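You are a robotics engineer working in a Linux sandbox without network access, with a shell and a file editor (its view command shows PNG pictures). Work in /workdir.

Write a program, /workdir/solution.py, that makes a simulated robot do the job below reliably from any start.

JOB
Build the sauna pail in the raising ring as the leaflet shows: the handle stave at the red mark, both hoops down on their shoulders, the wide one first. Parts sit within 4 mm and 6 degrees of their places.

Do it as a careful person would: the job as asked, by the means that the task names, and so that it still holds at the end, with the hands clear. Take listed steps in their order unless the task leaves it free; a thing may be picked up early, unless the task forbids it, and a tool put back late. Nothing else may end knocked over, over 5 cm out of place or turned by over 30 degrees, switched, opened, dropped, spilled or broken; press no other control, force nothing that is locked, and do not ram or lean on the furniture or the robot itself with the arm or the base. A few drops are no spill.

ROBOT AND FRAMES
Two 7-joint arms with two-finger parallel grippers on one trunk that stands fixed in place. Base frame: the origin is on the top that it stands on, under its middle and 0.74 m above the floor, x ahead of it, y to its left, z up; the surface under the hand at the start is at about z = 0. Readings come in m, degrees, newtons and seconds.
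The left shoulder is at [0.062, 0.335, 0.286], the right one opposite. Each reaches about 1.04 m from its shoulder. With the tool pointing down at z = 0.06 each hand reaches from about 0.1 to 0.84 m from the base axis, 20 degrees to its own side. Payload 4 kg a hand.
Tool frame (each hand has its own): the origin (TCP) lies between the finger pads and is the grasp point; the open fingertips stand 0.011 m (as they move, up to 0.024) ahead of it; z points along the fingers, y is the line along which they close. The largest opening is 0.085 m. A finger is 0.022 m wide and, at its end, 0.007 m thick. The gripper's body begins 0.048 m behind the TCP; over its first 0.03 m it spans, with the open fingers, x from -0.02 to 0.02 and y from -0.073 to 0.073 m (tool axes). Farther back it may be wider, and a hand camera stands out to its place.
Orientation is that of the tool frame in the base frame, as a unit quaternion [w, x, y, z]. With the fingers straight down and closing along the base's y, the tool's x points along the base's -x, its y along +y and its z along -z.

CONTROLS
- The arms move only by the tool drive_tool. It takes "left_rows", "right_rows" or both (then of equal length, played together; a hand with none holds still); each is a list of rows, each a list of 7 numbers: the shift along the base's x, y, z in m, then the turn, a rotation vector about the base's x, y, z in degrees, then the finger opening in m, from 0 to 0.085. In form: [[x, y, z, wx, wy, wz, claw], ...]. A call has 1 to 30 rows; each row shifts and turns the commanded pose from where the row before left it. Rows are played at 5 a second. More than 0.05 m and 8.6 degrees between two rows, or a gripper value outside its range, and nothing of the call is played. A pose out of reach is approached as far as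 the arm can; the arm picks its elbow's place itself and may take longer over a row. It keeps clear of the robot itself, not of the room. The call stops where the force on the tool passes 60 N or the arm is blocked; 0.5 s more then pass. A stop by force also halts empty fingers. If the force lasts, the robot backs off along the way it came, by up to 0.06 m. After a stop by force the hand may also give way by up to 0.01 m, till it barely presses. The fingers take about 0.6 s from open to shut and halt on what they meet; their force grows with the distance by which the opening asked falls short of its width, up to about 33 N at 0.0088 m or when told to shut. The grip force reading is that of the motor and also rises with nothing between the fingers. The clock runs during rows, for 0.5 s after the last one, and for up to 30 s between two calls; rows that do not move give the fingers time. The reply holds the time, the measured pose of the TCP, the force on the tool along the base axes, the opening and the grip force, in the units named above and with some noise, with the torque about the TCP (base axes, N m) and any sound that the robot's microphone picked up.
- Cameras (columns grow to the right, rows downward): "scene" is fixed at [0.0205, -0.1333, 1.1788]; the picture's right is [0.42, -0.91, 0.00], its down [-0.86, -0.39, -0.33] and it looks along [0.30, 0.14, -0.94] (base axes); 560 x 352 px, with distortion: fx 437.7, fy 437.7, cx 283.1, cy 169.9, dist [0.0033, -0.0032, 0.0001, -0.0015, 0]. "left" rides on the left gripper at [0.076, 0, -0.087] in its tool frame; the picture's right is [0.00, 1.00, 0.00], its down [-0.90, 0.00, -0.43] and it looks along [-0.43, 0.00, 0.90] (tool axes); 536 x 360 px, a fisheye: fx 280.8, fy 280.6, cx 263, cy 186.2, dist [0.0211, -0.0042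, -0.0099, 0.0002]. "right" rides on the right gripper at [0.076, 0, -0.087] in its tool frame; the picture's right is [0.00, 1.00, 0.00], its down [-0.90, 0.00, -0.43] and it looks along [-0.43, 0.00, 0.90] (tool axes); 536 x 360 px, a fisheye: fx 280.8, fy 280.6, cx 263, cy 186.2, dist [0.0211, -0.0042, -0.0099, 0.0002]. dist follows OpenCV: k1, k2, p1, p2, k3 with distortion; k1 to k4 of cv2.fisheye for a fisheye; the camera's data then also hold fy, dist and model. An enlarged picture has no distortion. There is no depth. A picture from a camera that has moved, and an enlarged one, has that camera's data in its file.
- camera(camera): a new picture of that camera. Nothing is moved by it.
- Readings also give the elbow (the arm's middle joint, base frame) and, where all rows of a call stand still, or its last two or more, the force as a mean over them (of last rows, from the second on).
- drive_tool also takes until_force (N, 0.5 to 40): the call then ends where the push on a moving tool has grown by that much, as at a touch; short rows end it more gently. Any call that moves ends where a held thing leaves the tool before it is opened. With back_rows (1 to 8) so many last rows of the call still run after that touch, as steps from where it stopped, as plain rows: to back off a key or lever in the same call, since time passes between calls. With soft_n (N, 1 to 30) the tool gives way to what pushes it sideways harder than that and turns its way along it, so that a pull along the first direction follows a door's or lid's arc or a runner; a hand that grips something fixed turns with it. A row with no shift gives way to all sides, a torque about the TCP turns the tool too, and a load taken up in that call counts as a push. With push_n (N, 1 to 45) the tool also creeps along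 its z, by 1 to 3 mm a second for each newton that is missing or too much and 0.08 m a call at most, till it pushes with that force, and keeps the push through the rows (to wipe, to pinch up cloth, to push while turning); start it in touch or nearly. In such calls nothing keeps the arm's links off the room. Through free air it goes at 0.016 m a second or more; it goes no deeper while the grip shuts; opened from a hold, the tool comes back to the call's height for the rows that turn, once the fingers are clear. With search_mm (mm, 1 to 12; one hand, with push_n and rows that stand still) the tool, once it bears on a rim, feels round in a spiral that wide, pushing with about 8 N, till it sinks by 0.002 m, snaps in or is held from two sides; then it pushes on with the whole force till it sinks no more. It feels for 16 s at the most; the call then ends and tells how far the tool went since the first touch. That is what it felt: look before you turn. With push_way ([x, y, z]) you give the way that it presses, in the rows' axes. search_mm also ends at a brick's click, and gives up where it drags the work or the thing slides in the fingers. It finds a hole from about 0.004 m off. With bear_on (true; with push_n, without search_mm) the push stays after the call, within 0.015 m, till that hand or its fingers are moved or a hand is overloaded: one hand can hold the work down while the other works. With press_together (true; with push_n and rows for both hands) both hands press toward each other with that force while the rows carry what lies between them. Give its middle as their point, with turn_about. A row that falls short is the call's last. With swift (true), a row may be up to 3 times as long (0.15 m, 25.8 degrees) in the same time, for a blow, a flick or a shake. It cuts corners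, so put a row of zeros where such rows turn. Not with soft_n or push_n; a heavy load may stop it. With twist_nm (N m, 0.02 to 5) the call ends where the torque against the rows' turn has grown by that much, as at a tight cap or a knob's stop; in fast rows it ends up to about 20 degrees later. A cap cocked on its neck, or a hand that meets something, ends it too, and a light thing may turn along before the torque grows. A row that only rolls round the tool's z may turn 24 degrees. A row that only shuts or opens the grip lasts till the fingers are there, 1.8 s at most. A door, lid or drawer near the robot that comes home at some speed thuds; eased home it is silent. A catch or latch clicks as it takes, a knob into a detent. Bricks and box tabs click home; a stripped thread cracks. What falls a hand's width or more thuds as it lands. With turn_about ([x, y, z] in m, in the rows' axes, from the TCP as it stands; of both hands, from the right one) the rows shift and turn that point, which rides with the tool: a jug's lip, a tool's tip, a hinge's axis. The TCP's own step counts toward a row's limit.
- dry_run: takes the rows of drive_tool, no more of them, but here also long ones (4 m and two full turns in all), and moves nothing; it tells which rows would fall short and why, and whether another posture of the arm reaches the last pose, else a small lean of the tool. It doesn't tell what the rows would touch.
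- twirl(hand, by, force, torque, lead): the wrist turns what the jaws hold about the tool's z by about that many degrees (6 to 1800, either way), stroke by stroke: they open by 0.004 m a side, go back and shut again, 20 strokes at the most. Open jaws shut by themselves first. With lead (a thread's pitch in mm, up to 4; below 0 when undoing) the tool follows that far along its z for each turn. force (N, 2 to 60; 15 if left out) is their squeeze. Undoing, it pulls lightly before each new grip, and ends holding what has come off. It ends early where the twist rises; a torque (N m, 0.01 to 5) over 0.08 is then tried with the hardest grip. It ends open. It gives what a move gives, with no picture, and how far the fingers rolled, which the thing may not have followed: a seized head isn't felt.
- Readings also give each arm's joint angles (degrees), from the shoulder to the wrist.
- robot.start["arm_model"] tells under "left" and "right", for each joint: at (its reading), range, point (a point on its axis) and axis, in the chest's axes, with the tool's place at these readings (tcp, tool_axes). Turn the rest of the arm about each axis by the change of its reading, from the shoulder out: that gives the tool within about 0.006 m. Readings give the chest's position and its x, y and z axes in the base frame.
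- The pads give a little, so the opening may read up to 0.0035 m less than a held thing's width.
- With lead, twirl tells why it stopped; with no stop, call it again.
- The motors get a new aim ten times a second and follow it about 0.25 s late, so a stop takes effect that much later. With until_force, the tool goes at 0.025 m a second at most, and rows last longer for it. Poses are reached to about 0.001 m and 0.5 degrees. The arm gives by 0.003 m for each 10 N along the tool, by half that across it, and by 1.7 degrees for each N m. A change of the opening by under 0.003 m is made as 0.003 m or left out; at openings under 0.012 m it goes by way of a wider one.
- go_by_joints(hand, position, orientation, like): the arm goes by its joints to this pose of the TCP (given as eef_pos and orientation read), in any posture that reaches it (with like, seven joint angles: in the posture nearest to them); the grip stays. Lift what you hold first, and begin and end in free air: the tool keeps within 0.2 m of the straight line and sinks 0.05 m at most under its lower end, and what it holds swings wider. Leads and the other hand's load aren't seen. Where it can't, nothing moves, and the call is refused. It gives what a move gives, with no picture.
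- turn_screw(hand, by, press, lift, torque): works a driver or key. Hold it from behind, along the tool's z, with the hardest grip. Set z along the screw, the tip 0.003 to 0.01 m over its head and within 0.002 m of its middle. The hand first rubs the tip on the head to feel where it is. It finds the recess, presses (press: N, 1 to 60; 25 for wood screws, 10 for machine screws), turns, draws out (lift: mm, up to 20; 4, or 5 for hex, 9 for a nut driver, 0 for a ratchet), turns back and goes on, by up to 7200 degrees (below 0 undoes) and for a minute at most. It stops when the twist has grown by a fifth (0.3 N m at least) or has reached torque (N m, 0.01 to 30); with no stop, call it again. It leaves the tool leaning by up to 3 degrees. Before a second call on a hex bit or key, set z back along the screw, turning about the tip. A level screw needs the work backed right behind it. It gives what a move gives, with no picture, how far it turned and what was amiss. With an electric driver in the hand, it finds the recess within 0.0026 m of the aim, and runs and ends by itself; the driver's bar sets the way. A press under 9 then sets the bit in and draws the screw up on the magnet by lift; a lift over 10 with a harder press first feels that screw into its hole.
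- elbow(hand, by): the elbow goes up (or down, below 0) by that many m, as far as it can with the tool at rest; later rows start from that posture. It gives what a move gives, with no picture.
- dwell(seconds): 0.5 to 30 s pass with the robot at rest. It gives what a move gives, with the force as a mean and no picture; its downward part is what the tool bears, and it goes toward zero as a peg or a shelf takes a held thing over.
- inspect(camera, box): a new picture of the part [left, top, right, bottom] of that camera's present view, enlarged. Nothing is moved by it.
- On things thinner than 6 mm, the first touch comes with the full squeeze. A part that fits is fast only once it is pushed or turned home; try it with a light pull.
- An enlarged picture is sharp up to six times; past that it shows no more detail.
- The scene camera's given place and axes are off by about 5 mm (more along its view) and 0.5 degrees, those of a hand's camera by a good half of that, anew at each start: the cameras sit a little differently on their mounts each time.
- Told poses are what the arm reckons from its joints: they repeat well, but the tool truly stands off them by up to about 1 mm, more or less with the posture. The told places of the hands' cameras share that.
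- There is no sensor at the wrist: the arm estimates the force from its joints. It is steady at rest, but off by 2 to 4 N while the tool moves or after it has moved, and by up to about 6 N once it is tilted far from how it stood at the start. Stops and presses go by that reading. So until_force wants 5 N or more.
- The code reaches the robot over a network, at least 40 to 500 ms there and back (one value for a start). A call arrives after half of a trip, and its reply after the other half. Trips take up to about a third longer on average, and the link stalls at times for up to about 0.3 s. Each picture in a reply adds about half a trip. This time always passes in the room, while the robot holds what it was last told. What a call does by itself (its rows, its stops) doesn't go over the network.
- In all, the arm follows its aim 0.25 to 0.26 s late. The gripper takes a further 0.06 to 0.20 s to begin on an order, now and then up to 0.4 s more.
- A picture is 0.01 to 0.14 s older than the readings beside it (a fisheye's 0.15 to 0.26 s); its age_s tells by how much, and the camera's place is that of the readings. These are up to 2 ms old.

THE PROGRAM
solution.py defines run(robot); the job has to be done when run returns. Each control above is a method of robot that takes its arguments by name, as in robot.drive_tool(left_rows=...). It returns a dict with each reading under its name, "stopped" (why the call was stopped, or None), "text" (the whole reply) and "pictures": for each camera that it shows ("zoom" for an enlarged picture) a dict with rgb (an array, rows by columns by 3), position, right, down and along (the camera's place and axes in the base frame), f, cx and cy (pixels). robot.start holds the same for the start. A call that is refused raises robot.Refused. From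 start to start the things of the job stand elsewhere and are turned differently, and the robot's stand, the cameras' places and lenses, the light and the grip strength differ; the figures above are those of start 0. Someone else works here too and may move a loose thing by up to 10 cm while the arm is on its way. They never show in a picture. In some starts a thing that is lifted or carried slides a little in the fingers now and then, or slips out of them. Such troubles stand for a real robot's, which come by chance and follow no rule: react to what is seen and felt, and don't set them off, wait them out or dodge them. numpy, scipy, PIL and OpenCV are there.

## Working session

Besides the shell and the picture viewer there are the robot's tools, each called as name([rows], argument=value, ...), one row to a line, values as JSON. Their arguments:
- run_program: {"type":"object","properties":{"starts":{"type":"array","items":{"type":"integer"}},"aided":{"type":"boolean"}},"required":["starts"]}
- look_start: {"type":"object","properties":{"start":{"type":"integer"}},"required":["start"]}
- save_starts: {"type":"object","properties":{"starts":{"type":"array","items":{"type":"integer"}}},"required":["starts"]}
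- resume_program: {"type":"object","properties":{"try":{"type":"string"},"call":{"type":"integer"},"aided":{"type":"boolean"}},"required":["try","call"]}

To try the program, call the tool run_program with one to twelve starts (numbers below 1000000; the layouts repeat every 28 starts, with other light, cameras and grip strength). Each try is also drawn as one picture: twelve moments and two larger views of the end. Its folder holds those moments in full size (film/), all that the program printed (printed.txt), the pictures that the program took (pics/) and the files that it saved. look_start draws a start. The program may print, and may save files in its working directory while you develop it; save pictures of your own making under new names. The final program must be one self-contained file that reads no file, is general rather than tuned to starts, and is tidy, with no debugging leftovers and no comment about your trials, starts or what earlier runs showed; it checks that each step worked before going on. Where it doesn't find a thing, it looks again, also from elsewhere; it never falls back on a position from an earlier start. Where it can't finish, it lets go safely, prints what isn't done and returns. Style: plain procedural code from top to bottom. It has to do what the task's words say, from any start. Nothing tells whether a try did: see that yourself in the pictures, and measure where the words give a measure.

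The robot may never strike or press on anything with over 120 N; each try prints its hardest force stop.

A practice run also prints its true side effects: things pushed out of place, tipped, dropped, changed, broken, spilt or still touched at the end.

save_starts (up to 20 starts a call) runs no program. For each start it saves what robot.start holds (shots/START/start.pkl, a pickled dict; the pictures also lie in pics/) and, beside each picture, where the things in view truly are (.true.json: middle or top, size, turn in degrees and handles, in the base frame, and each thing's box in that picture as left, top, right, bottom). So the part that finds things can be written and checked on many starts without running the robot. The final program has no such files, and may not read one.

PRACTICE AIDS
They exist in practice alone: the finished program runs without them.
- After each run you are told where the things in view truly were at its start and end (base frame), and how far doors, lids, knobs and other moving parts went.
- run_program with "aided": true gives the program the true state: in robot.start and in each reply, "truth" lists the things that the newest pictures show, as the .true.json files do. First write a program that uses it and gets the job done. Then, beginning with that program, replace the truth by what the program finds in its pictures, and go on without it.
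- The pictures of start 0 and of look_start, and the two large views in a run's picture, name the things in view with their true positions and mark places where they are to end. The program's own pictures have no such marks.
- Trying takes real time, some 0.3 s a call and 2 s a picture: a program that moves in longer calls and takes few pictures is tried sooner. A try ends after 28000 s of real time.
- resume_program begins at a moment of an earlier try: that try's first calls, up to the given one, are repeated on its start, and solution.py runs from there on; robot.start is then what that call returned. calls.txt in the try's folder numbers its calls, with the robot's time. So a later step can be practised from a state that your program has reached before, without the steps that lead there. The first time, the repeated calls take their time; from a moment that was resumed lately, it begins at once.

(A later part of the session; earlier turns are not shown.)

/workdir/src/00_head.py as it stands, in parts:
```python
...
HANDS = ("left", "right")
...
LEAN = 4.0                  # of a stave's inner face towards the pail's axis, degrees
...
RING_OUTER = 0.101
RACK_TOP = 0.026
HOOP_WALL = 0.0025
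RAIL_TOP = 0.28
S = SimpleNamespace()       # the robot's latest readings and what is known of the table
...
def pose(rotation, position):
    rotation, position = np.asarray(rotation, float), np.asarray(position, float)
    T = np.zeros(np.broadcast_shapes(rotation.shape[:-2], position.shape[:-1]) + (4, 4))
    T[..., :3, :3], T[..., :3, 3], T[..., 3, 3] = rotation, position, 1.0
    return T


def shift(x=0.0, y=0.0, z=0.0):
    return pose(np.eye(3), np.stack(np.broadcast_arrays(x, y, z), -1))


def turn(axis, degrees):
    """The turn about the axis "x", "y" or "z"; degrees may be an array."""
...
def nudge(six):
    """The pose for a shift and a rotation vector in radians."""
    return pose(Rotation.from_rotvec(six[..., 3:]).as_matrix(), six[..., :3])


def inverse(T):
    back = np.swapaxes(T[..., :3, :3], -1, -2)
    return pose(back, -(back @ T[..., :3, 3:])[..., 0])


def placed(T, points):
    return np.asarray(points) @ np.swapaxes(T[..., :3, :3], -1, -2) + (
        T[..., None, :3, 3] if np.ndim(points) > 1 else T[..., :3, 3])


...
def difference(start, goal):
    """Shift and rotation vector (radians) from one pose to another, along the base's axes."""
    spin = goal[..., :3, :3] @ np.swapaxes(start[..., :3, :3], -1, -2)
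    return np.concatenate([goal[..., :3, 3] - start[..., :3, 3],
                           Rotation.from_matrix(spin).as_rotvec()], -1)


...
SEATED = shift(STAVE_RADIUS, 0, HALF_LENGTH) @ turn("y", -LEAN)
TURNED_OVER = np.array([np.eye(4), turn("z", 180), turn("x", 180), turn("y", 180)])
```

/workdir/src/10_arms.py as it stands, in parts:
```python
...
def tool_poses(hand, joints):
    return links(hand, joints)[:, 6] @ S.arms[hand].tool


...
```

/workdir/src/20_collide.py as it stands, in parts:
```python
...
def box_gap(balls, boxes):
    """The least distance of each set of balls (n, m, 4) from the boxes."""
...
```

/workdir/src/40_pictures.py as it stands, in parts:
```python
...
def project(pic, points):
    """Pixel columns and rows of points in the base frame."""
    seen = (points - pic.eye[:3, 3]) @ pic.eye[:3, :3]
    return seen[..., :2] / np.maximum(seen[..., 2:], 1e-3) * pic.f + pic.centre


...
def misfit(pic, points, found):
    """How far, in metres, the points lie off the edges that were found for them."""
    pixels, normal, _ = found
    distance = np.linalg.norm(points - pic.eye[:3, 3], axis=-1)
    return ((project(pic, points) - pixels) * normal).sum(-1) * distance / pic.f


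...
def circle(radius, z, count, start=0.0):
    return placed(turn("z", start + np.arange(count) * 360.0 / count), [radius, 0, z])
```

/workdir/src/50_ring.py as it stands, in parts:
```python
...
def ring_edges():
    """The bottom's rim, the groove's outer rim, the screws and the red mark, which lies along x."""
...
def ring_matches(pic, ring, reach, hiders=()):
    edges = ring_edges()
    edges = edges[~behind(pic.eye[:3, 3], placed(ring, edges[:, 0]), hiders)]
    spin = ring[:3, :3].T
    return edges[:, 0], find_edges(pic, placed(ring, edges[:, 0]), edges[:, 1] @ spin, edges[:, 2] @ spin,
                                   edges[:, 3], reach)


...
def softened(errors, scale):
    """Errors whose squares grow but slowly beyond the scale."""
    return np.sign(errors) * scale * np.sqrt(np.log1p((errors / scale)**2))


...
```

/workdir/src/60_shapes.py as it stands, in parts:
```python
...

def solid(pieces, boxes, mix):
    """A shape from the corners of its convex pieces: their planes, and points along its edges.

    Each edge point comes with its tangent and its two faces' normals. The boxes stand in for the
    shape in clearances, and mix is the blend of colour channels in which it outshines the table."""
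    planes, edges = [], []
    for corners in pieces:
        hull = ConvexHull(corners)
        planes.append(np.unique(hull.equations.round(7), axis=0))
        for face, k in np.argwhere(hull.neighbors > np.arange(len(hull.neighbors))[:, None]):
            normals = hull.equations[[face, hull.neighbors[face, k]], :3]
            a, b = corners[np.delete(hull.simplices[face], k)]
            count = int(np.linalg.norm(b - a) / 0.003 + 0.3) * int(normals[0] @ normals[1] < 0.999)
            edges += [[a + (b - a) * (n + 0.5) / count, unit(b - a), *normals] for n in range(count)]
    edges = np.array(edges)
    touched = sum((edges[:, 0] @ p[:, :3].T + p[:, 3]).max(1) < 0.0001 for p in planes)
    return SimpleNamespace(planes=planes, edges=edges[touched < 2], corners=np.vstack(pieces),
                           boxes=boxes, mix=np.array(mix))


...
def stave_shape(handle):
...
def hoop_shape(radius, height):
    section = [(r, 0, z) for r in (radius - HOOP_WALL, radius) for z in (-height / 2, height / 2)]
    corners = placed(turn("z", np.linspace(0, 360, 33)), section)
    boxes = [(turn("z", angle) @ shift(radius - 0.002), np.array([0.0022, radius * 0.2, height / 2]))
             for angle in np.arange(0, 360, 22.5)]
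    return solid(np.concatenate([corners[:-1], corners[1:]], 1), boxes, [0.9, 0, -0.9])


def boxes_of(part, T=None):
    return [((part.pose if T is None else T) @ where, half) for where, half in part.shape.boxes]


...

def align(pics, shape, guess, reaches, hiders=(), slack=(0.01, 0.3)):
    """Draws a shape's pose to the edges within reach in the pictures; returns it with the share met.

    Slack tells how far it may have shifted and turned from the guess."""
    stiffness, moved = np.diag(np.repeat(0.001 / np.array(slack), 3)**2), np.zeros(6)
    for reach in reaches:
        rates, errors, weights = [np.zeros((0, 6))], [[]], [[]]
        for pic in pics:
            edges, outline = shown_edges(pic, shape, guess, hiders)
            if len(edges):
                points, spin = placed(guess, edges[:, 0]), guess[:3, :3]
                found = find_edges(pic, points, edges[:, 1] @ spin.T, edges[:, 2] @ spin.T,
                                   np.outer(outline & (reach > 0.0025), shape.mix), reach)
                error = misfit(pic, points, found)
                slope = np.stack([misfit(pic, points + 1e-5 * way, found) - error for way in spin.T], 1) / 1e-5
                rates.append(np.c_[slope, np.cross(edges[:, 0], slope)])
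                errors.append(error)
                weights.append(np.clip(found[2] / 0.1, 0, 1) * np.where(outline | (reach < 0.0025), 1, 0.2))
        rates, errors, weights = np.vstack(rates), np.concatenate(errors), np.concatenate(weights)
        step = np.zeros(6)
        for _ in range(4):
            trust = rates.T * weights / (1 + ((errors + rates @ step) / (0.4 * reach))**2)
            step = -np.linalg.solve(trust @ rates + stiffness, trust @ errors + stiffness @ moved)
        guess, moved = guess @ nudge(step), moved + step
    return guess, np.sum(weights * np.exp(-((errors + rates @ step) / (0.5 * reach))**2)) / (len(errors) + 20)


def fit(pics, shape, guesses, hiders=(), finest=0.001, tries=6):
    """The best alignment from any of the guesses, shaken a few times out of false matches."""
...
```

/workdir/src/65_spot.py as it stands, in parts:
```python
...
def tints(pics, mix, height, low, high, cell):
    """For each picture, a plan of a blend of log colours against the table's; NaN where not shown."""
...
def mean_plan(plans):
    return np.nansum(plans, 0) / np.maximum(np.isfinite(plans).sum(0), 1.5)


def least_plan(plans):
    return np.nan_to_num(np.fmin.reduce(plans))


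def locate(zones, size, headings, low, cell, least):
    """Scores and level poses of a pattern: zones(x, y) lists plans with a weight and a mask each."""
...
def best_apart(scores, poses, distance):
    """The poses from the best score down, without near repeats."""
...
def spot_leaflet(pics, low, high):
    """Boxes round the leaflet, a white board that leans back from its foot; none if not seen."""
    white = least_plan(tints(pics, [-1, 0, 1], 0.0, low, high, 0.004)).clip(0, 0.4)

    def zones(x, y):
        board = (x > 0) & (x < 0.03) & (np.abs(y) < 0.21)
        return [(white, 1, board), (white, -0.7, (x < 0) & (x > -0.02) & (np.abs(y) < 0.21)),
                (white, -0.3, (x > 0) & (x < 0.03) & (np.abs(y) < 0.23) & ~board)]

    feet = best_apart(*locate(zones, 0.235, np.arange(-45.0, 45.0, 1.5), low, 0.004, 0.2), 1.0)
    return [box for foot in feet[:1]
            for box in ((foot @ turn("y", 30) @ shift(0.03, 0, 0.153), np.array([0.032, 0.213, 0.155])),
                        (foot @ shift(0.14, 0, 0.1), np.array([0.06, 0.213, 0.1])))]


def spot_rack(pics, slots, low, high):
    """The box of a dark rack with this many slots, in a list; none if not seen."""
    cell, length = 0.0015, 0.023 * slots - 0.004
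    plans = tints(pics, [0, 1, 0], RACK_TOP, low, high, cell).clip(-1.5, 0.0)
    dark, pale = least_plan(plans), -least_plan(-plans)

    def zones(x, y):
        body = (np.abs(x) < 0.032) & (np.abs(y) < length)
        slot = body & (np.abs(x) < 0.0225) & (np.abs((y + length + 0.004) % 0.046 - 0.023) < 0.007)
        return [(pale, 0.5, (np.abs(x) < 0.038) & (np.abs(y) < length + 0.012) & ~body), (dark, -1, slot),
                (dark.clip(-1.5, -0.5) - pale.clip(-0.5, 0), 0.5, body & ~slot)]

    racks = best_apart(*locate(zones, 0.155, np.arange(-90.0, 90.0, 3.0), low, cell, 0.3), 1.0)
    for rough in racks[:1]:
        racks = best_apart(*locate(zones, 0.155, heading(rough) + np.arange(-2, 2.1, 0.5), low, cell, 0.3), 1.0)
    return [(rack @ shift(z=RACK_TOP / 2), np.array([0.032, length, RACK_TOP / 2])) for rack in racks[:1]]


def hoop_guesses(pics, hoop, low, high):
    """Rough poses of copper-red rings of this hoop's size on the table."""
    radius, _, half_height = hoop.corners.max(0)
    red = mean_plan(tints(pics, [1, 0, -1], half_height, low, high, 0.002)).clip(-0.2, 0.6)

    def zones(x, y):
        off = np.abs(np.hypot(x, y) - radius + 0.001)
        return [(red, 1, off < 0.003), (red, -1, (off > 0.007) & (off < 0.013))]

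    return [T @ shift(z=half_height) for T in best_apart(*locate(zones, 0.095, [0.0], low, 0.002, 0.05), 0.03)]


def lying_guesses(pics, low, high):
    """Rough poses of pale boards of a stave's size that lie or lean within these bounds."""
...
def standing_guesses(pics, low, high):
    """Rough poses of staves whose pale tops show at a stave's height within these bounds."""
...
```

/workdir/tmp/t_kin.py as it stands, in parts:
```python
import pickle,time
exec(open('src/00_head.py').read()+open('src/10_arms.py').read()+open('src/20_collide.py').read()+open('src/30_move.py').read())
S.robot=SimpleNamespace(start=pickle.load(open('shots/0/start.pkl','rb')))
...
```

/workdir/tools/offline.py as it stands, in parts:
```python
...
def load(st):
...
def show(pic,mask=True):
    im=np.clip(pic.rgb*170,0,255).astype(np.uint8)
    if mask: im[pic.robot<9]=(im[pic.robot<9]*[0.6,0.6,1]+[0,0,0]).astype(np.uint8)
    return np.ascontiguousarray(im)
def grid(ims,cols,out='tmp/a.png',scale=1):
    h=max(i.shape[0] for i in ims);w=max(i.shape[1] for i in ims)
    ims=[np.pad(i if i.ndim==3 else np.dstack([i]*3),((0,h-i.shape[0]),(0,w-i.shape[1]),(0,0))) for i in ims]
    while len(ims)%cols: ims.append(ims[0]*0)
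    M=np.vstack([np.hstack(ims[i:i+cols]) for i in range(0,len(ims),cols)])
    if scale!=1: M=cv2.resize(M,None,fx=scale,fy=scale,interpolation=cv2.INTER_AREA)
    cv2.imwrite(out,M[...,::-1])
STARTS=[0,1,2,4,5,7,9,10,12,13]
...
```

```bash
cd /workdir && python3 - <<'E'
import re
s=open('src/00_head.py').read()
s=s.replace("HOOP_WALL = 0.0025","HOOP_WALL = 0.0018")
open('src/00_head.py','w').write(s)
s=open('src/60_shapes.py').read()
s=s.replace('''def boxes_of(part''','''def rack_shape(slots):
    """A rack of two rails and the bars between its slots, with its frame on the table."""
    length = 0.023 * slots - 0.004
    spans = [((0.0225, 0.032), (-length, length)), ((-0.032, -0.0225), (-length, length))]
    spans += [((-0.0225, 0.0225), np.clip([y - 0.016, y + 0.016], -length, length))
              for y in 0.046 * (np.arange(slots + 1) - slots / 2)]
    return solid([np.array([(x, y, z) for x in xs for y in ys for z in (0, RACK_TOP)]) for xs, ys in spans],
                 [(shift(z=RACK_TOP / 2), np.array([0.032, length, RACK_TOP / 2]))], [0, 0, 0])


def boxes_of(part''')
s=s.replace("shift(radius - 0.002), np.array([0.0022, radius * 0.2, height / 2])","shift(radius - 0.001), np.array([0.0025, radius * 0.2, height / 2])")
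s=s.replace('''    Slack tells how far it may have shifted and turned from the guess."""
    stiffness, moved = np.diag(np.repeat(0.001 / np.array(slack), 3)**2), np.zeros(6)''','''    Slack tells how far it may have shifted along, and turned about, each of its own axes."""
    stiffness, moved = np.diag((0.001 / np.array(slack))**2), np.zeros(6)''').replace("slack=(0.01, 0.3)","slack=FREE")
s=s.replace("def solid(","FREE = (0.01, 0.01, 0.01, 0.3, 0.3, 0.3)\nLEVEL = (0.01, 0.01, 1e-5, 1e-5, 1e-5, 0.3)\n\n\ndef solid(",1)
open('src/60_shapes.py','w').write(s)
s=open('src/65_spot.py').read()
a=s.index("def spot_rack"); b=s.index("def hoop_guesses")
s=s[:a]+'''def rack_guesses(pics, rack, low, high):
    """Rough poses of dark blocks with a row of darker slots, of this rack's size."""
    cell, length = 0.002, rack.corners[:, 1].max()
    plans = tints(pics, [0, 1, 0], RACK_TOP, low, high, cell).clip(-1.5, 0.0)
    x, y = np.indices(plans.shape[1:]) * cell + (low - S.ring[:2, 3])[:, None, None]
    plans[:, np.hypot(x, y) < RING_OUTER + 0.015] = 0.0
    dark, pale = least_plan(plans), -least_plan(-plans)

    def zones(x, y):
        body = (np.abs(x) < 0.032) & (np.abs(y) < length)
        slot = body & (np.abs(x) < 0.0225) & (np.abs((y + length + 0.004) % 0.046 - 0.023) < 0.007)
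        return [(pale, 0.5, (np.abs(x) < 0.038) & (np.abs(y) < length + 0.012) & ~body), (dark, -1, slot),
                (dark.clip(-1.5, -0.6) - dark.clip(-0.6, 0), 1, body & ~slot)]

    return best_apart(*locate(zones, 0.155, np.arange(-90.0, 90.0, 4.0), low, cell, -0.1), 0.03)


'''+s[b:]
s=s.replace('''        board = (x > 0) & (x < 0.03) & (np.abs(y) < 0.21)
        return [(white, 1, board), (white, -0.7, (x < 0) & (x > -0.02) & (np.abs(y) < 0.21)),
                (white, -0.3, (x > 0) & (x < 0.03) & (np.abs(y) < 0.23) & ~board)]''','''        board = (x > 0) & (x < 0.03) & (np.abs(y) < 0.21)
        return [(white, 1, board), (white, -1, (x < 0) & (x > -0.08) & (np.abs(y) < 0.21)),
                (white, -0.3, (x > 0) & (x < 0.03) & (np.abs(y) < 0.23) & ~board)]''').replace("low, 0.004, 0.2), 1.0)","low, 0.004, 0.15), 1.0)")
s+='''

def inside(points, boxes, margin=0.0):
    """Which points lie within the boxes."""
    return box_gap(np.c_[points, np.zeros(len(points))][:, None], boxes) < margin


def identify(pics, guess, hiders, finest):
    """The stave, plain or with the handle and any way round, that best fits the pictures near a guess."""
    guesses = guess @ TURNED_OVER
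    if abs(guess[2, 2]) > 0.9:
        guesses = guesses @ turn("y", -LEAN)
    T, share = fit(pics, S.plain, guesses, hiders, finest)
    stave = SimpleNamespace(shape=S.plain, pose=T, share=share)
    if not S.seated:
        T, share = fit(pics, S.handle, T @ TURNED_OVER, hiders, finest)
        if share > 0.85 * stave.share:
            return SimpleNamespace(shape=S.handle, pose=T, share=share)
    return stave


def spot_staves(pics, low, high, known, finest):
    """The staves that show within the bounds, other than what fills the known boxes."""
    staves, spine = [], np.outer(np.linspace(-1, 1, 9), [0, 0, 0.045])
    for guesses in (standing_guesses(pics, low, high), lying_guesses(pics, low, high)):
        misses = 0
        for guess in guesses:
            taken = known + [box for stave in staves for box in boxes_of(stave)]
            if misses < 5 and inside(placed(guess, spine), taken, 0.002).mean() < 0.4:
                stave = identify(pics, guess, taken, finest)
                lowest = placed(stave.pose, stave.shape.corners)[:, 2].min()
                if stave.share > 0.3 and -0.005 < lowest < 0.05 and inside(placed(stave.pose, spine), taken).mean() < 0.3:
                    staves.append(stave)
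                else:
                    misses += 1
                    DBG.append(stave)
    return staves
'''
open('src/65_spot.py','w').write(s)
E
cat > tmp/v3.py <<'E'
exec(open('tools/offline.py').read())
S.plain,S.handle=stave_shape(False),stave_shape(True); S.seated=[]
RK={6:rack_shape(6),5:rack_shape(5)}
out={}
for st in STARTS[int(sys.argv[1])::2]:
    P,truth=load(st); pics=P['survey']; c=S.ring[:2,3]
    L=spot_leaflet(pics,c+[0,-0.4],c+[0.45,0.4])
    f=L[1][0]@shift(-0.14+0.096,0,0)
    print(st,'leaf',(f[:2,3]-truth[13]['centre'][:2]).round(3))
    C=np.array([t['centre'] for t in truth[:11]]); hit=set(); allst=[]
    for half in (0,1):
        ps=pics[3*half:3*half+3]
        lo=np.array([0.0,S.ring[1,3]-0.6*half]);hi=np.array([c[0]+0.35,lo[1]+0.6])
        t0=time.time(); DBG=[]
        found=spot_staves(ps,lo,hi,L+[b for s in allst for b in boxes_of(s)],0.002); t1=time.time(); allst+=found
        s=''
        for v in found:
            cen=placed(v.pose,[0,0,0.036*(v.shape is S.handle)]); d=np.linalg.norm(C-cen,axis=1); k=d.argmin()
            tilt=np.degrees(np.arccos((v.pose@inverse(SEATED))[2,2]))
            if d[k]<0.02: hit.add(k); s+=' %d%s(%.1f,%d/%d,q%.2f)'%(k,'H'*(v.shape is S.handle),d[k]*1000,tilt,truth[k]['tilt'],v.share)
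            else: s+=' FALSE(q%.2f %s)'%(v.share,cen.round(2))
        hid=[b for v in allst for b in boxes_of(v)]
        rk=RK[6-half]; r=[align(ps,rk,g,(0.005,0.003,0.002),hid,LEVEL) for g in rack_guesses(ps,rk,lo,hi)[:3]]; r.sort(key=lambda a:-a[1])
        print('   %.1fs'%(t1-t0),s,'rej',np.round([d.share for d in DBG],2).max(),'| rack',(inverse(S.ring)@r[0][0])[:2,3].round(4),np.round([q for _,q in r],2))
    if len(hit)<11: print('   MISSED',[(k,truth[k]['tilt'],truth[k]['centre']) for k in range(11) if k not in hit])
E
export OMP_NUM_THREADS=1; (python3 tmp/v3.py 0 > tmp/o0 2>&1 & python3 tmp/v3.py 1 > tmp/o1 2>&1; wait); cat tmp/o0 tmp/o1
```

```text
0 leaf [-0.001  0.001]
   7.1s  1(0.2,0/0,q0.56) 2(0.7,0/0,q0.61) 3(1.0,1/0,q0.57) 5(1.0,94/95,q0.66) 4(0.3,94/95,q0.53) 0H(1.3,95/95,q0.53) 5(20.0,123/95,q0.33) rej 0.32 | rack [0.0152 0.2898] [0.39 0.32 0.24]
   7.5s  7(1.4,0/0,q0.60) 6(1.1,95/95,q0.57) 10(0.3,94/95,q0.65) 9(0.8,77/78,q0.77) 8(0.5,95/95,q0.54) rej 0.32 | rack [ 0.0162 -0.2902] [0.58 0.46 0.41]
2 leaf [0.085 0.005]
   7.3s  2(1.8,0/0,q0.52) 5(2.1,0/0,q0.57) FALSE(q0.30 [0.52 0.33 0.1 ]) 4(2.1,95/95,q0.58) 3(3.1,95/95,q0.61) 1(3.6,63/64,q0.49) 0H(5.6,95/95,q0.58) rej 0.37 | rack [0.0148 0.2895] [0.32 0.26 0.21]
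   7.9s  10(0.8,95/95,q0.54) 7(2.1,87/87,q0.50) 9(0.7,94/95,q0.49) 6(0.5,95/95,q0.48) 8(0.8,80/81,q0.56) rej 0.47 | rack [ 0.0182 -0.2895] [0.32 0.26 0.24]
5 leaf [-0.001  0.   ]
   6.8s  2(0.7,86/87,q0.74) 4(0.6,95/95,q0.54) 1(0.6,86/87,q0.80) 5(1.2,55/56,q0.70) 0H(1.8,94/95,q0.69) 3(0.7,69/69,q0.79) FALSE(q0.34 [ 0.25 -0.01  0.01]) FALSE(q0.34 [0.19 0.08 0.03]) rej 0.73 | rack [0.0157 0.2443] [0.39 0.37 0.31]
   8.5s  8(1.2,0/0,q0.47) FALSE(q0.46 [ 0.06 -0.29  0.09]) 10(1.3,95/95,q0.56) 6(0.6,95/95,q0.53) 7(1.0,85/86,q0.69) 9(0.8,95/95,q0.56) 10(17.9,118/95,q0.31) rej 0.66 | rack [ 0.015  -0.2903] [0.41 0.33 0.23]
9 leaf [0.001 0.001]
   6.5s  3(2.4,1/0,q0.56) 1(1.7,0/0,q0.56) 4(3.3,0/0,q0.50) 2(0.4,86/87,q0.71) 5(0.5,86/87,q0.63) 0H(1.5,95/95,q0.57) rej 0.57 | rack [0.0149 0.2908] [0.45 0.36 0.35]
   7.9s  8(1.6,0/0,q0.59) 6(2.2,86/95,q0.44) 9(1.2,95/95,q0.55) 7(1.8,94/95,q0.50) 10(3.2,95/95,q0.50) rej 0.48 | rack [ 0.0158 -0.29  ] [0.45 0.33 0.23]
12 leaf [0.003 0.   ]
   6.4s  4(2.0,1/0,q0.48) 5(1.4,95/95,q0.60) 2(2.6,86/87,q0.65) 1(1.3,62/63,q0.63) 3(2.5,86/87,q0.68) 0H(3.1,95/95,q0.63) rej 0.3 | rack [0.0144 0.2896] [0.33 0.26 0.26]
   7.7s  9(1.4,0/0,q0.60) 8(1.8,95/95,q0.62) 10(0.9,86/87,q0.72) 6(2.5,95/95,q0.67) 7(1.6,69/70,q0.84) rej 0.66 | rack [ 0.0194 -0.2899] [0.37 0.26 0.17]
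1 leaf [-0.001  0.001]
   5.9s  2(3.0,1/0,q0.45) 3(3.2,173/0,q0.43) 1(1.9,0/0,q0.52) 5(3.1,86/87,q0.56) 4(1.9,65/66,q0.61) 0H(1.4,95/95,q0.44) rej 0.27 | rack [0.0212 0.2934] [0.18 0.12 0.09]
   7.2s  9(1.6,0/0,q0.55) 10(1.1,0/0,q0.51) 7(1.8,95/95,q0.58) 8(1.4,95/95,q0.59) 6(2.5,95/95,q0.60) rej 0.28 | rack [ 0.0134 -0.2431] [0.42 0.16 0.16]
4 leaf [ 0.001 -0.001]
   6.7s  4(2.1,1/0,q0.55) FALSE(q0.35 [0.07 0.29 0.1 ]) 3(1.0,95/95,q0.64) 1(1.2,95/95,q0.52) 2(1.5,54/55,q0.71) 0H(1.0,95/95,q0.63) rej 0.31 | rack [0.0151 0.29  ] [0.31 0.28 0.24]
   8.8s  7(2.7,1/0,q0.46) 8(2.0,0/0,q0.52) FALSE(q0.32 [ 0.1  -0.36  0.1 ]) 6(1.1,95/95,q0.50) 9(0.9,95/95,q0.58) 10(2.0,95/95,q0.46) 6(11.1,96/95,q0.30) rej 0.39 | rack [ 0.0145 -0.2897] [0.35 0.3  0.15]
   MISSED [(5, 89, [0.301, 0.281, 0.017])]
7 leaf [ 0.001 -0.002]
   6.5s  3(3.5,1/0,q0.57) 5(3.2,94/95,q0.48) 4(2.8,95/95,q0.56) 2(3.0,95/95,q0.56) 1(3.0,85/86,q0.63) 0H(1.2,95/95,q0.55) rej 0.64 | rack [0.0155 0.2439] [0.27 0.26 0.25]
   7.6s  7(2.3,1/0,q0.62) 8(1.7,0/0,q0.66) 6(2.9,95/95,q0.65) 9(2.4,95/95,q0.55) 10(2.2,95/95,q0.62) rej 0.59 | rack [ 0.0148 -0.2426] [0.35 0.31 0.09]
10 leaf [ 0.094 -0.   ]
   6.1s  2(1.2,0/0,q0.54) 1(1.6,0/0,q0.55) 3(0.8,72/72,q0.70) 5(1.7,86/87,q0.77) 0H(1.3,94/95,q0.54) 4(1.1,68/69,q0.65) rej 0.72 | rack [0.0141 0.29  ] [0.31 0.28 0.25]
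   7.9s  8(1.4,1/0,q0.58) 9(1.7,0/0,q0.55) 10(1.3,94/95,q0.61) 6(1.8,95/95,q0.56) 7(1.7,94/95,q0.53) 10(19.9,72/95,q0.38) rej 0.34 | rack [ 0.0176 -0.289 ] [0.33 0.23 0.11]
13 leaf [-0.001 -0.   ]
   6.6s  3(5.6,2/0,q0.36) 2(5.4,173/0,q0.46) 5(4.5,86/87,q0.47) 1(5.6,95/95,q0.52) 4(4.3,95/95,q0.52) 0H(4.3,86/86,q0.46) 1(14.1,77/95,q0.34) FALSE(q0.31 [0.26 0.56 0.03]) rej 0.45 | rack [0.0118 0.2931] [0.3  0.14 0.1 ]
   7.4s  8(1.7,1/0,q0.56) 6(2.1,95/95,q0.55) 7(3.9,95/95,q0.46) 9(2.2,95/95,q0.57) 10(2.3,87/87,q0.56) rej 0.45 | rack [ 0.0144 -0.3368] [0.4  0.33 0.24]
```

```bash
cd /workdir && cat > tmp/v9.py <<'E'
exec(open('tools/offline.py').read())
S.plain,S.handle=stave_shape(False),stave_shape(True); S.seated=[]; DBG=[]
for st in (13,2,7):
    P,truth=load(st); pics=P['survey']; c=S.ring[:2,3]
    print(st,{h:difference(np.eye(4),S.mount_error[h]).round(4) for h in HANDS})
    C=np.array([t['centre'] for t in truth[:11]])
    found=spot_staves(pics[:3],np.array([0,c[1]]),c+[0.3,0.6],[],0.002)
    for v in found:
        cen=placed(v.pose,[0,0,0.036*(v.shape is S.handle)]); d=np.linalg.norm(C-cen,axis=1); k=d.argmin()
        if d[k]<0.01:
            s=''
            if 'close%d'%k in P:
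                T,q=fit(P['close%d'%k],v.shape,v.pose@TURNED_OVER); s=((placed(T,[0,0,0.036*(k==0)])-C[k])*1000).round(1),round(q,2)
            print('  ',k,truth[k]['tilt'],((cen-C[k])*1000).round(1),s)
ims=[]
for st,half in ((5,0),(1,1),(7,0),(13,1)):
    P,truth=load(st); pics=P['survey'][3*half:3*half+3]; c=S.ring[:2,3]
    lo=c+[-0.1,-0.55*half]
    pl=tints(pics,[0,1,0],RACK_TOP,lo,lo+[0.2,0.55],0.0012)
    for m in (least_plan(pl),-least_plan(-pl),mean_plan(pl)): ims.append(np.clip(m*100+180,0,255).astype(np.uint8))
for st in (2,10):
    P,truth=load(st); c=S.ring[:2,3]; ims.append(np.clip(least_plan(tints(P['survey'],[-1,0,1],0,c+[0,-0.4],c+[0.45,0.4],0.0025))*200+80,0,255).astype(np.uint8))
grid(ims,3)
E
python3 tmp/v9.py 2>&1 | sed 's/array//g; s/np.float64//g' | tail -40
```

```text
13 {'left': ([-0.    ,  0.0009, -0.0006,  0.0001,  0.0004,  0.0009]), 'right': ([-0.0012,  0.0008,  0.001 , -0.0017, -0.0026, -0.0015])}
   3 0 [-4.9  0.8 -2.7] (([-2.2,  3.9,  1.9]), (0.51))
   2 0 [-4.4  0.  -3.2] 
   5 87 [-2.9  3.4  0.2] (([-1.4,  3.1, -0.4]), (0.57))
   1 95 [-3.9  3.5 -1.7] 
   4 95 [-4.   1.6 -0.1] 
   0 86 [-3.8  1.1 -1.5] (([-0.9,  3.6,  0.4]), (0.59))
2 {'left': ([-0.0002,  0.0023,  0.0005, -0.0013, -0.0045, -0.0001]), 'right': ([-0.0024,  0.0013, -0.0028, -0.003 , -0.0006, -0.0004])}
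   2 0 [-1.6  0.4  0.7] 
   5 0 [-1.7 -0.4  1.2] 
   4 95 [-1.  -0.9  1.6] 
   3 95 [-1.3 -1.   2.6] (([-1. , -1.1, -0.8]), (0.7))
   1 64 [-1.7 -0.1  3.2] (([-1.1, -1.4, -0. ]), (0.71))
   0 95 [-1.2 -0.4  5.4] (([-0.7, -0.1, -0. ]), (0.75))
7 {'left': ([ 0.002 , -0.0005, -0.006 , -0.0014,  0.0014, -0.0021]), 'right': ([-0.0017,  0.0011, -0.0005,  0.0001, -0.0016,  0.0022])}
   3 0 [-0.3 -1.4 -3.2] (([-0.1, -0.9, -0.7]), (0.68))
   5 95 [-0.4 -2.4 -2.1] 
   4 95 [-0.9 -0.6 -2.5] 
   2 95 [-1.  -0.2 -2.8] 
   1 86 [-0.1  0.1 -3. ] (([ 0.4, -0.8,  0.1]), (0.78))
   0 95 [-0.1  0.6 -1. ] (([-0.2, -0.8,  0.8]), (0.77))
```

View /workdir/tmp/a.png

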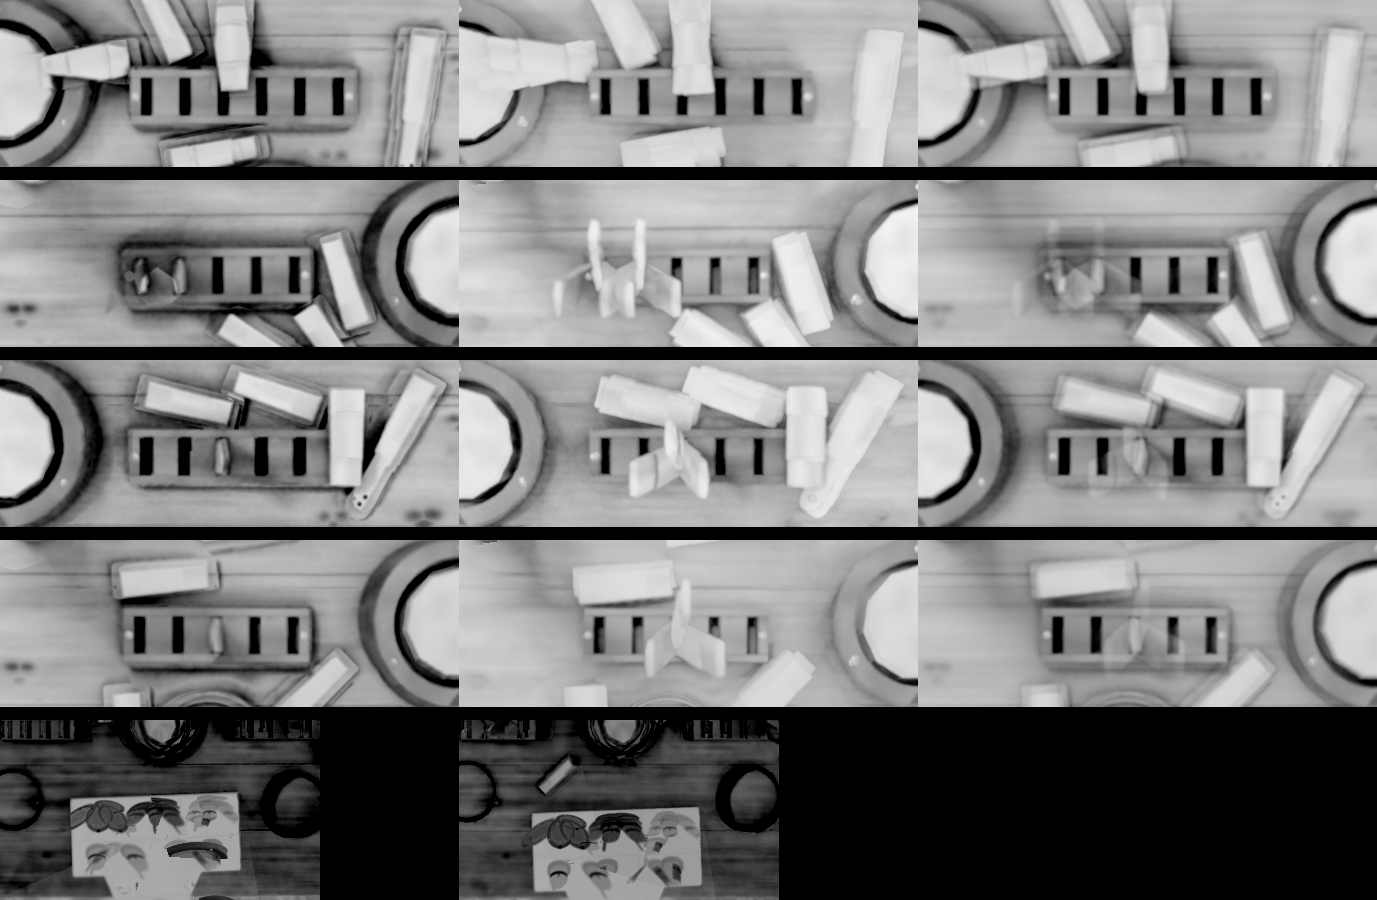

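```bash
cd /workdir && cat > tmp/v10.py <<'E'
exec(open('tools/offline.py').read())
for st in STARTS:
    P,truth=load(st); s=''
    for pic in P['ring']+P['survey']:
        pts,f=ring_matches(pic,S.ring,0.002); e=misfit(pic,placed(S.ring,pts),f)[f[2]>0.04]
        s+=' %s%.1f'%(pic.hand[0],np.median(np.abs(e))*1000 if len(e)>30 else -1)
    print(st,s)
P,truth=load(13); ims=[]
for pic in P['ring'][1:]:
    im=show(pic,False); e=ring_edges()
    for uv in project(pic,placed(S.ring,e[:,0])): cv2.circle(im,tuple(np.round(uv).astype(int)),1,(0,0,255),-1)
    ims.append(im)
grid(ims,4,scale=0.85)
E
python3 tmp/v10.py 2>&1 | tail -40
```

```text
0  r0.4 r0.3 r0.2 r0.4 r0.2 l0.2 l0.5 l0.3 l0.6 l1.2 l1.2 l0.9 r1.0 r1.1 r1.2
1  r2.0 r0.3 r0.5 r0.5 r0.6 l0.7 l0.6 l1.0 l0.5 l1.3 l1.4 l1.8 r2.3 r2.0 r2.1
2  r0.6 r0.3 r0.5 r0.7 r0.4 l0.9 l0.4 l0.8 l0.8 l0.6 l2.3 l0.6 r0.9 r0.5 r1.4
4  r0.9 r0.3 r0.6 r1.1 r0.7 l0.3 l0.7 l0.3 l0.3 l0.8 l0.8 l0.8 r1.0 r1.2 r0.9
5  r0.6 r0.3 r0.2 r0.5 r0.2 l0.2 l0.2 l0.5 l0.3 l0.8 l0.8 l0.5 r0.6 r0.5 r0.7
7  r0.3 r0.2 r0.6 r0.5 r0.4 l0.4 l0.4 l0.6 l0.4 l0.8 l0.8 l1.2 r1.0 r1.8 r0.7
9  r0.8 r0.2 r0.4 r0.3 r0.3 l0.1 l0.2 l0.3 l0.2 l1.0 l1.2 l0.3 r0.7 r1.0 r0.9
10  r0.6 r0.2 r0.5 r0.4 r0.4 l0.2 l0.3 l0.4 l0.2 l0.6 l0.8 l0.8 r1.7 r1.4 r1.0
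12  r1.0 r0.2 r0.4 r0.3 r0.3 l0.3 l0.7 l0.3 l0.4 l1.5 l2.1 l0.8 r1.7 r1.6 r1.8
13  r0.8 r0.2 r0.3 r0.2 r0.3 l1.1 l1.0 l1.0 l1.5 l2.6 l2.3 l1.8 r1.0 r0.9 r0.9
```

View /workdir/tmp/a.png

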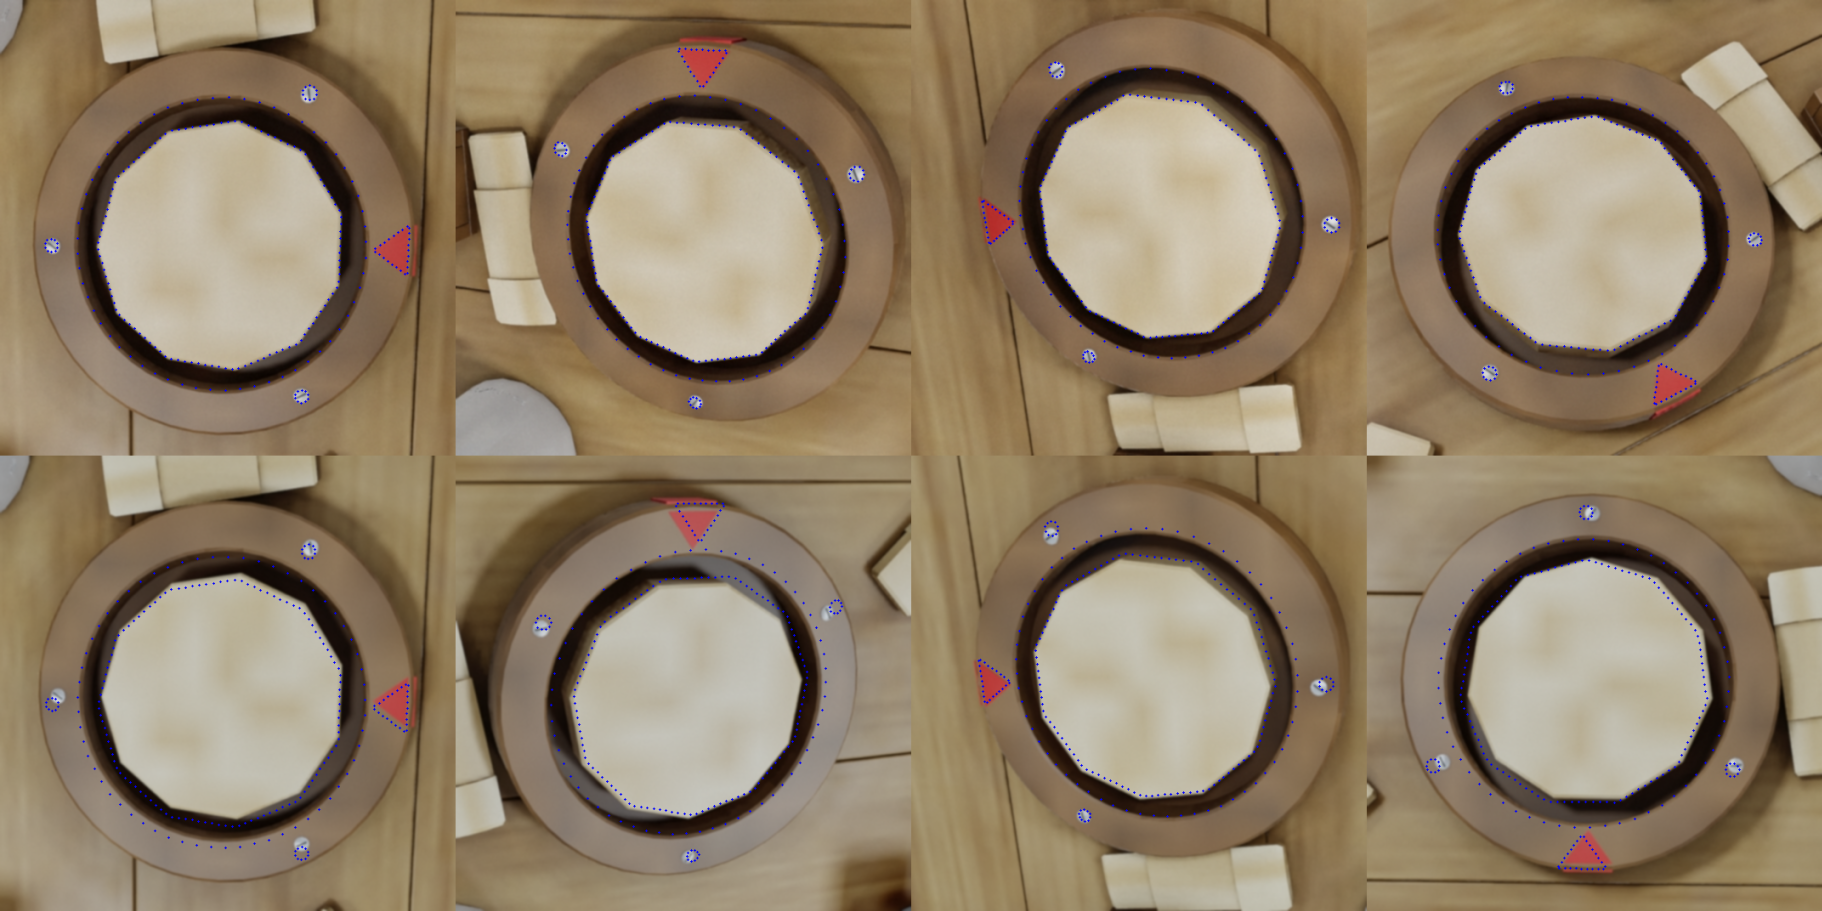

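```bash
cd /workdir && cat > tmp/v11.py <<'E'
exec(open('tools/offline.py').read())
for st in STARTS:
    P,truth=load(st); D=pickle.load(open(f'data/{st}.pkl','rb'))
    logs=[l for l in D['log'] if l['tag'] in('ring','survey')]; pics=P['ring']+P['survey']
    c=np.array(truth[13]['centre'])
    ring=shift(*np.round(S.ring[:2,3]/0.01)*0.01) if 0 else S.ring
    s=''
    for hand in HANDS:
        sel=[(p,l) for p,l in zip(pics,logs) if p.hand==hand]
        # per picture free refinement -> matches
        M=[]
        for p,l in sel:
            for reach in (0.006,0.004,0.002,0.0015):
                pts,f=ring_matches(p,ring,reach); e0=p.eye.copy()
                def r(v):
                    p.eye=shift(*v[:3])@e0; return softened(misfit(p,placed(ring,pts),f)*np.clip(f[2]/0.08,0,1),reach/4)
                r(least_squares(r,np.zeros(3),x_scale=0.001).x)
            M.append((pts,f))
        def model(v,kind):
            for p,l in sel:
                if kind=='joint':
                    q=l['joints'][hand]; A=tool_poses(hand,np.array([q+v[6:],q])); p.eye=A[0]@inverse(A[1])@p.told@nudge(v[:6])
                elif kind=='base': p.eye=shift(*v[6:9])@p.told@nudge(v[:6])
                else: p.eye=p.told@nudge(v[:6])
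            return np.concatenate([misfit(p,placed(ring,pts),f)*np.clip(f[2]/0.08,0,1) for (p,l),(pts,f) in zip(sel,M)])
        for kind,sp in (('mount',[]),('base',[0.003]*3),('joint',[0.2]*7)):
            sp=np.r_[[0.003]*3,[0.005]*3,sp]
            x=least_squares(lambda v:np.r_[softened(model(v,kind),0.0006),v/sp*0.002],np.zeros(len(sp)),x_scale=sp).x
            e=model(x,kind); s+=' %s %.2f'%(kind[0],1000*np.median(np.abs(e[e!=0])))
            if kind=='base': s+=str((x[6:]*1000).round(1))
            if kind=='joint': s+=str(x[6:].round(2))+' mount'+str((x[:6]*1000).round(1))
        s+='\n  '
    print(st,S.ring[:2,3],s.rstrip())
E
python3 tmp/v11.py 2>&1 | tail -40
```

```text
0 [ 0.32   -0.0595]  m 0.42 b 0.36[ 0.4  0.1 -0.9] j 0.35[-0.03 -0.01  0.    0.1   0.   -0.13  0.03] mount[ 0.4  1.3  5.3 -0.6 -3.1 -0.2]
   m 0.36 b 0.30[-0.4  0.1 -0.3] j 0.31[ 0.08  0.13  0.06  0.02  0.02 -0.02  0.04] mount[-2.2 -0.4 -2.7  0.6 -3.2 -2.6]
1 [0.2197 0.19  ]  m 0.76 b 0.48[-1.2  0.4  0.6] j 0.40[-0.01  0.06  0.05  0.08 -0.05  0.01  0.07] mount[-0.6  1.1 -2.  -3.5 -2.2  1.5]
   m 0.57 b 0.36[ 0.8 -0.1 -0.4] j 0.35[-0.09  0.04 -0.03 -0.02  0.01 -0.02 -0.06] mount[-0.1  0.6 -1.7 -3.4  4.4  4.7]
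2 [0.3192 0.14  ]  m 0.57 b 0.37[ 0.7  0.3 -1.4] j 0.27[-0.   -0.   -0.02  0.09  0.09 -0.16  0.09] mount[-2.1  4.7  1.4  3.9  0.4  3.8]
   m 0.46 b 0.39[-0.7 -0.  -0.1] j 0.38[0.07 0.01 0.03 0.   0.   0.04 0.04] mount[-3.6  0.2 -3.6 -5.   2.4  0.3]
4 [0.3193 0.14  ]  m 0.42 b 0.37[-0.3  0.3  0.6] j 0.31[ 0.03 -0.1  -0.01  0.14  0.06 -0.08  0.  ] mount[ 0.3 -0.2  5.6  3.   0.9  0.5]
   m 0.65 b 0.48[ 0.7  0.2 -0.7] j 0.39[-0.1  -0.02  0.    0.07 -0.07 -0.1   0.05] mount[ 0.3 -1.8  4.7 -0.2  6.1  0.8]
5 [ 0.27   -0.1096]  m 0.33 b 0.30[-0.1 -0.3 -0.4] j 0.30[ 0.04  0.02  0.02 -0.03  0.   -0.    0.05] mount[ 0.3  0.6  0.3 -1.1 -4.   0.1]
   m 0.39 b 0.36[-0.1  0.3 -0.1] j 0.35[ 0.02 -0.01 -0.03 -0.02 -0.    0.01 -0.01] mount[-0.8  0.3 -4.3  0.4  0.   0.6]
7 [ 0.3193 -0.0605]  m 0.45 b 0.32[0.2 0.6 0.4] j 0.33[-0.01 -0.05  0.09  0.07 -0.03 -0.02 -0.05] mount[ 2.4 -1.3 -5.5 -3.   0.5 -2.2]
   m 0.42 b 0.29[-0.1 -0.8  0.7] j 0.28[-0.07 -0.02  0.    0.02  0.01  0.04 -0.06] mount[-2.7 -0.1 -0.7 -1.4  1.3  3.7]
9 [ 0.3196 -0.0602]  m 0.31 b 0.32[-0.1 -0.  -0.3] j 0.29[-0.03 -0.    0.03  0.05 -0.06 -0.05 -0.03] mount[ 1.4 -0.2  0.4  2.6 -1.4 -2.5]
   m 0.43 b 0.41[ 0.2  0.1 -0.1] j 0.39[-0.02  0.06  0.03 -0.02 -0.01  0.   -0.02] mount[-0.7 -4.1  4.1 -3.3  1.7  1.8]
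10 [0.3203 0.0397]  m 0.42 b 0.37[-0.1  0.4  0.1] j 0.33[-0.07 -0.05  0.03  0.1  -0.04 -0.05  0.  ] mount[ 1.6  1.9  0.4  0.6 -0.1 -0.4]
   m 0.44 b 0.35[ 0.2 -0.4 -0.4] j 0.38[-0.03  0.03  0.04  0.01 -0.   -0.    0.02] mount[-0.9 -0.4 -1.7 -0.5  6.8  3. ]
12 [0.3199 0.1404]  m 0.47 b 0.41[ 0.3  0.3 -1.2] j 0.39[-0.09  0.01 -0.04  0.11 -0.   -0.15  0.01] mount[ 1.7  2.3 -0.8  4.8 -1.8 -0.9]
   m 0.40 b 0.28[-0.5 -0.4  0.1] j 0.31[-0.01  0.01 -0.01  0.03 -0.01  0.02  0.09] mount[ 0.6  1.4 -0.5 -4.5  3.4 -2.3]
13 [0.2197 0.1896]  m 1.08 b 0.82[ 0.5 -2.7 -0.7] j 0.35[-0.06 -0.18 -0.09 -0.08 -0.29 -0.05 -0.02] mount[ 0.6  2.8 -4.2  0.9  0.1 -1.2]
   m 0.41 b 0.34[ 0.1  0.3 -0.2] j 0.32[ 0.13 -0.01  0.04 -0.    0.06 -0.06 -0.  ] mount[-1.6  1.2  1.  -1.2 -1.9 -0.4]
```

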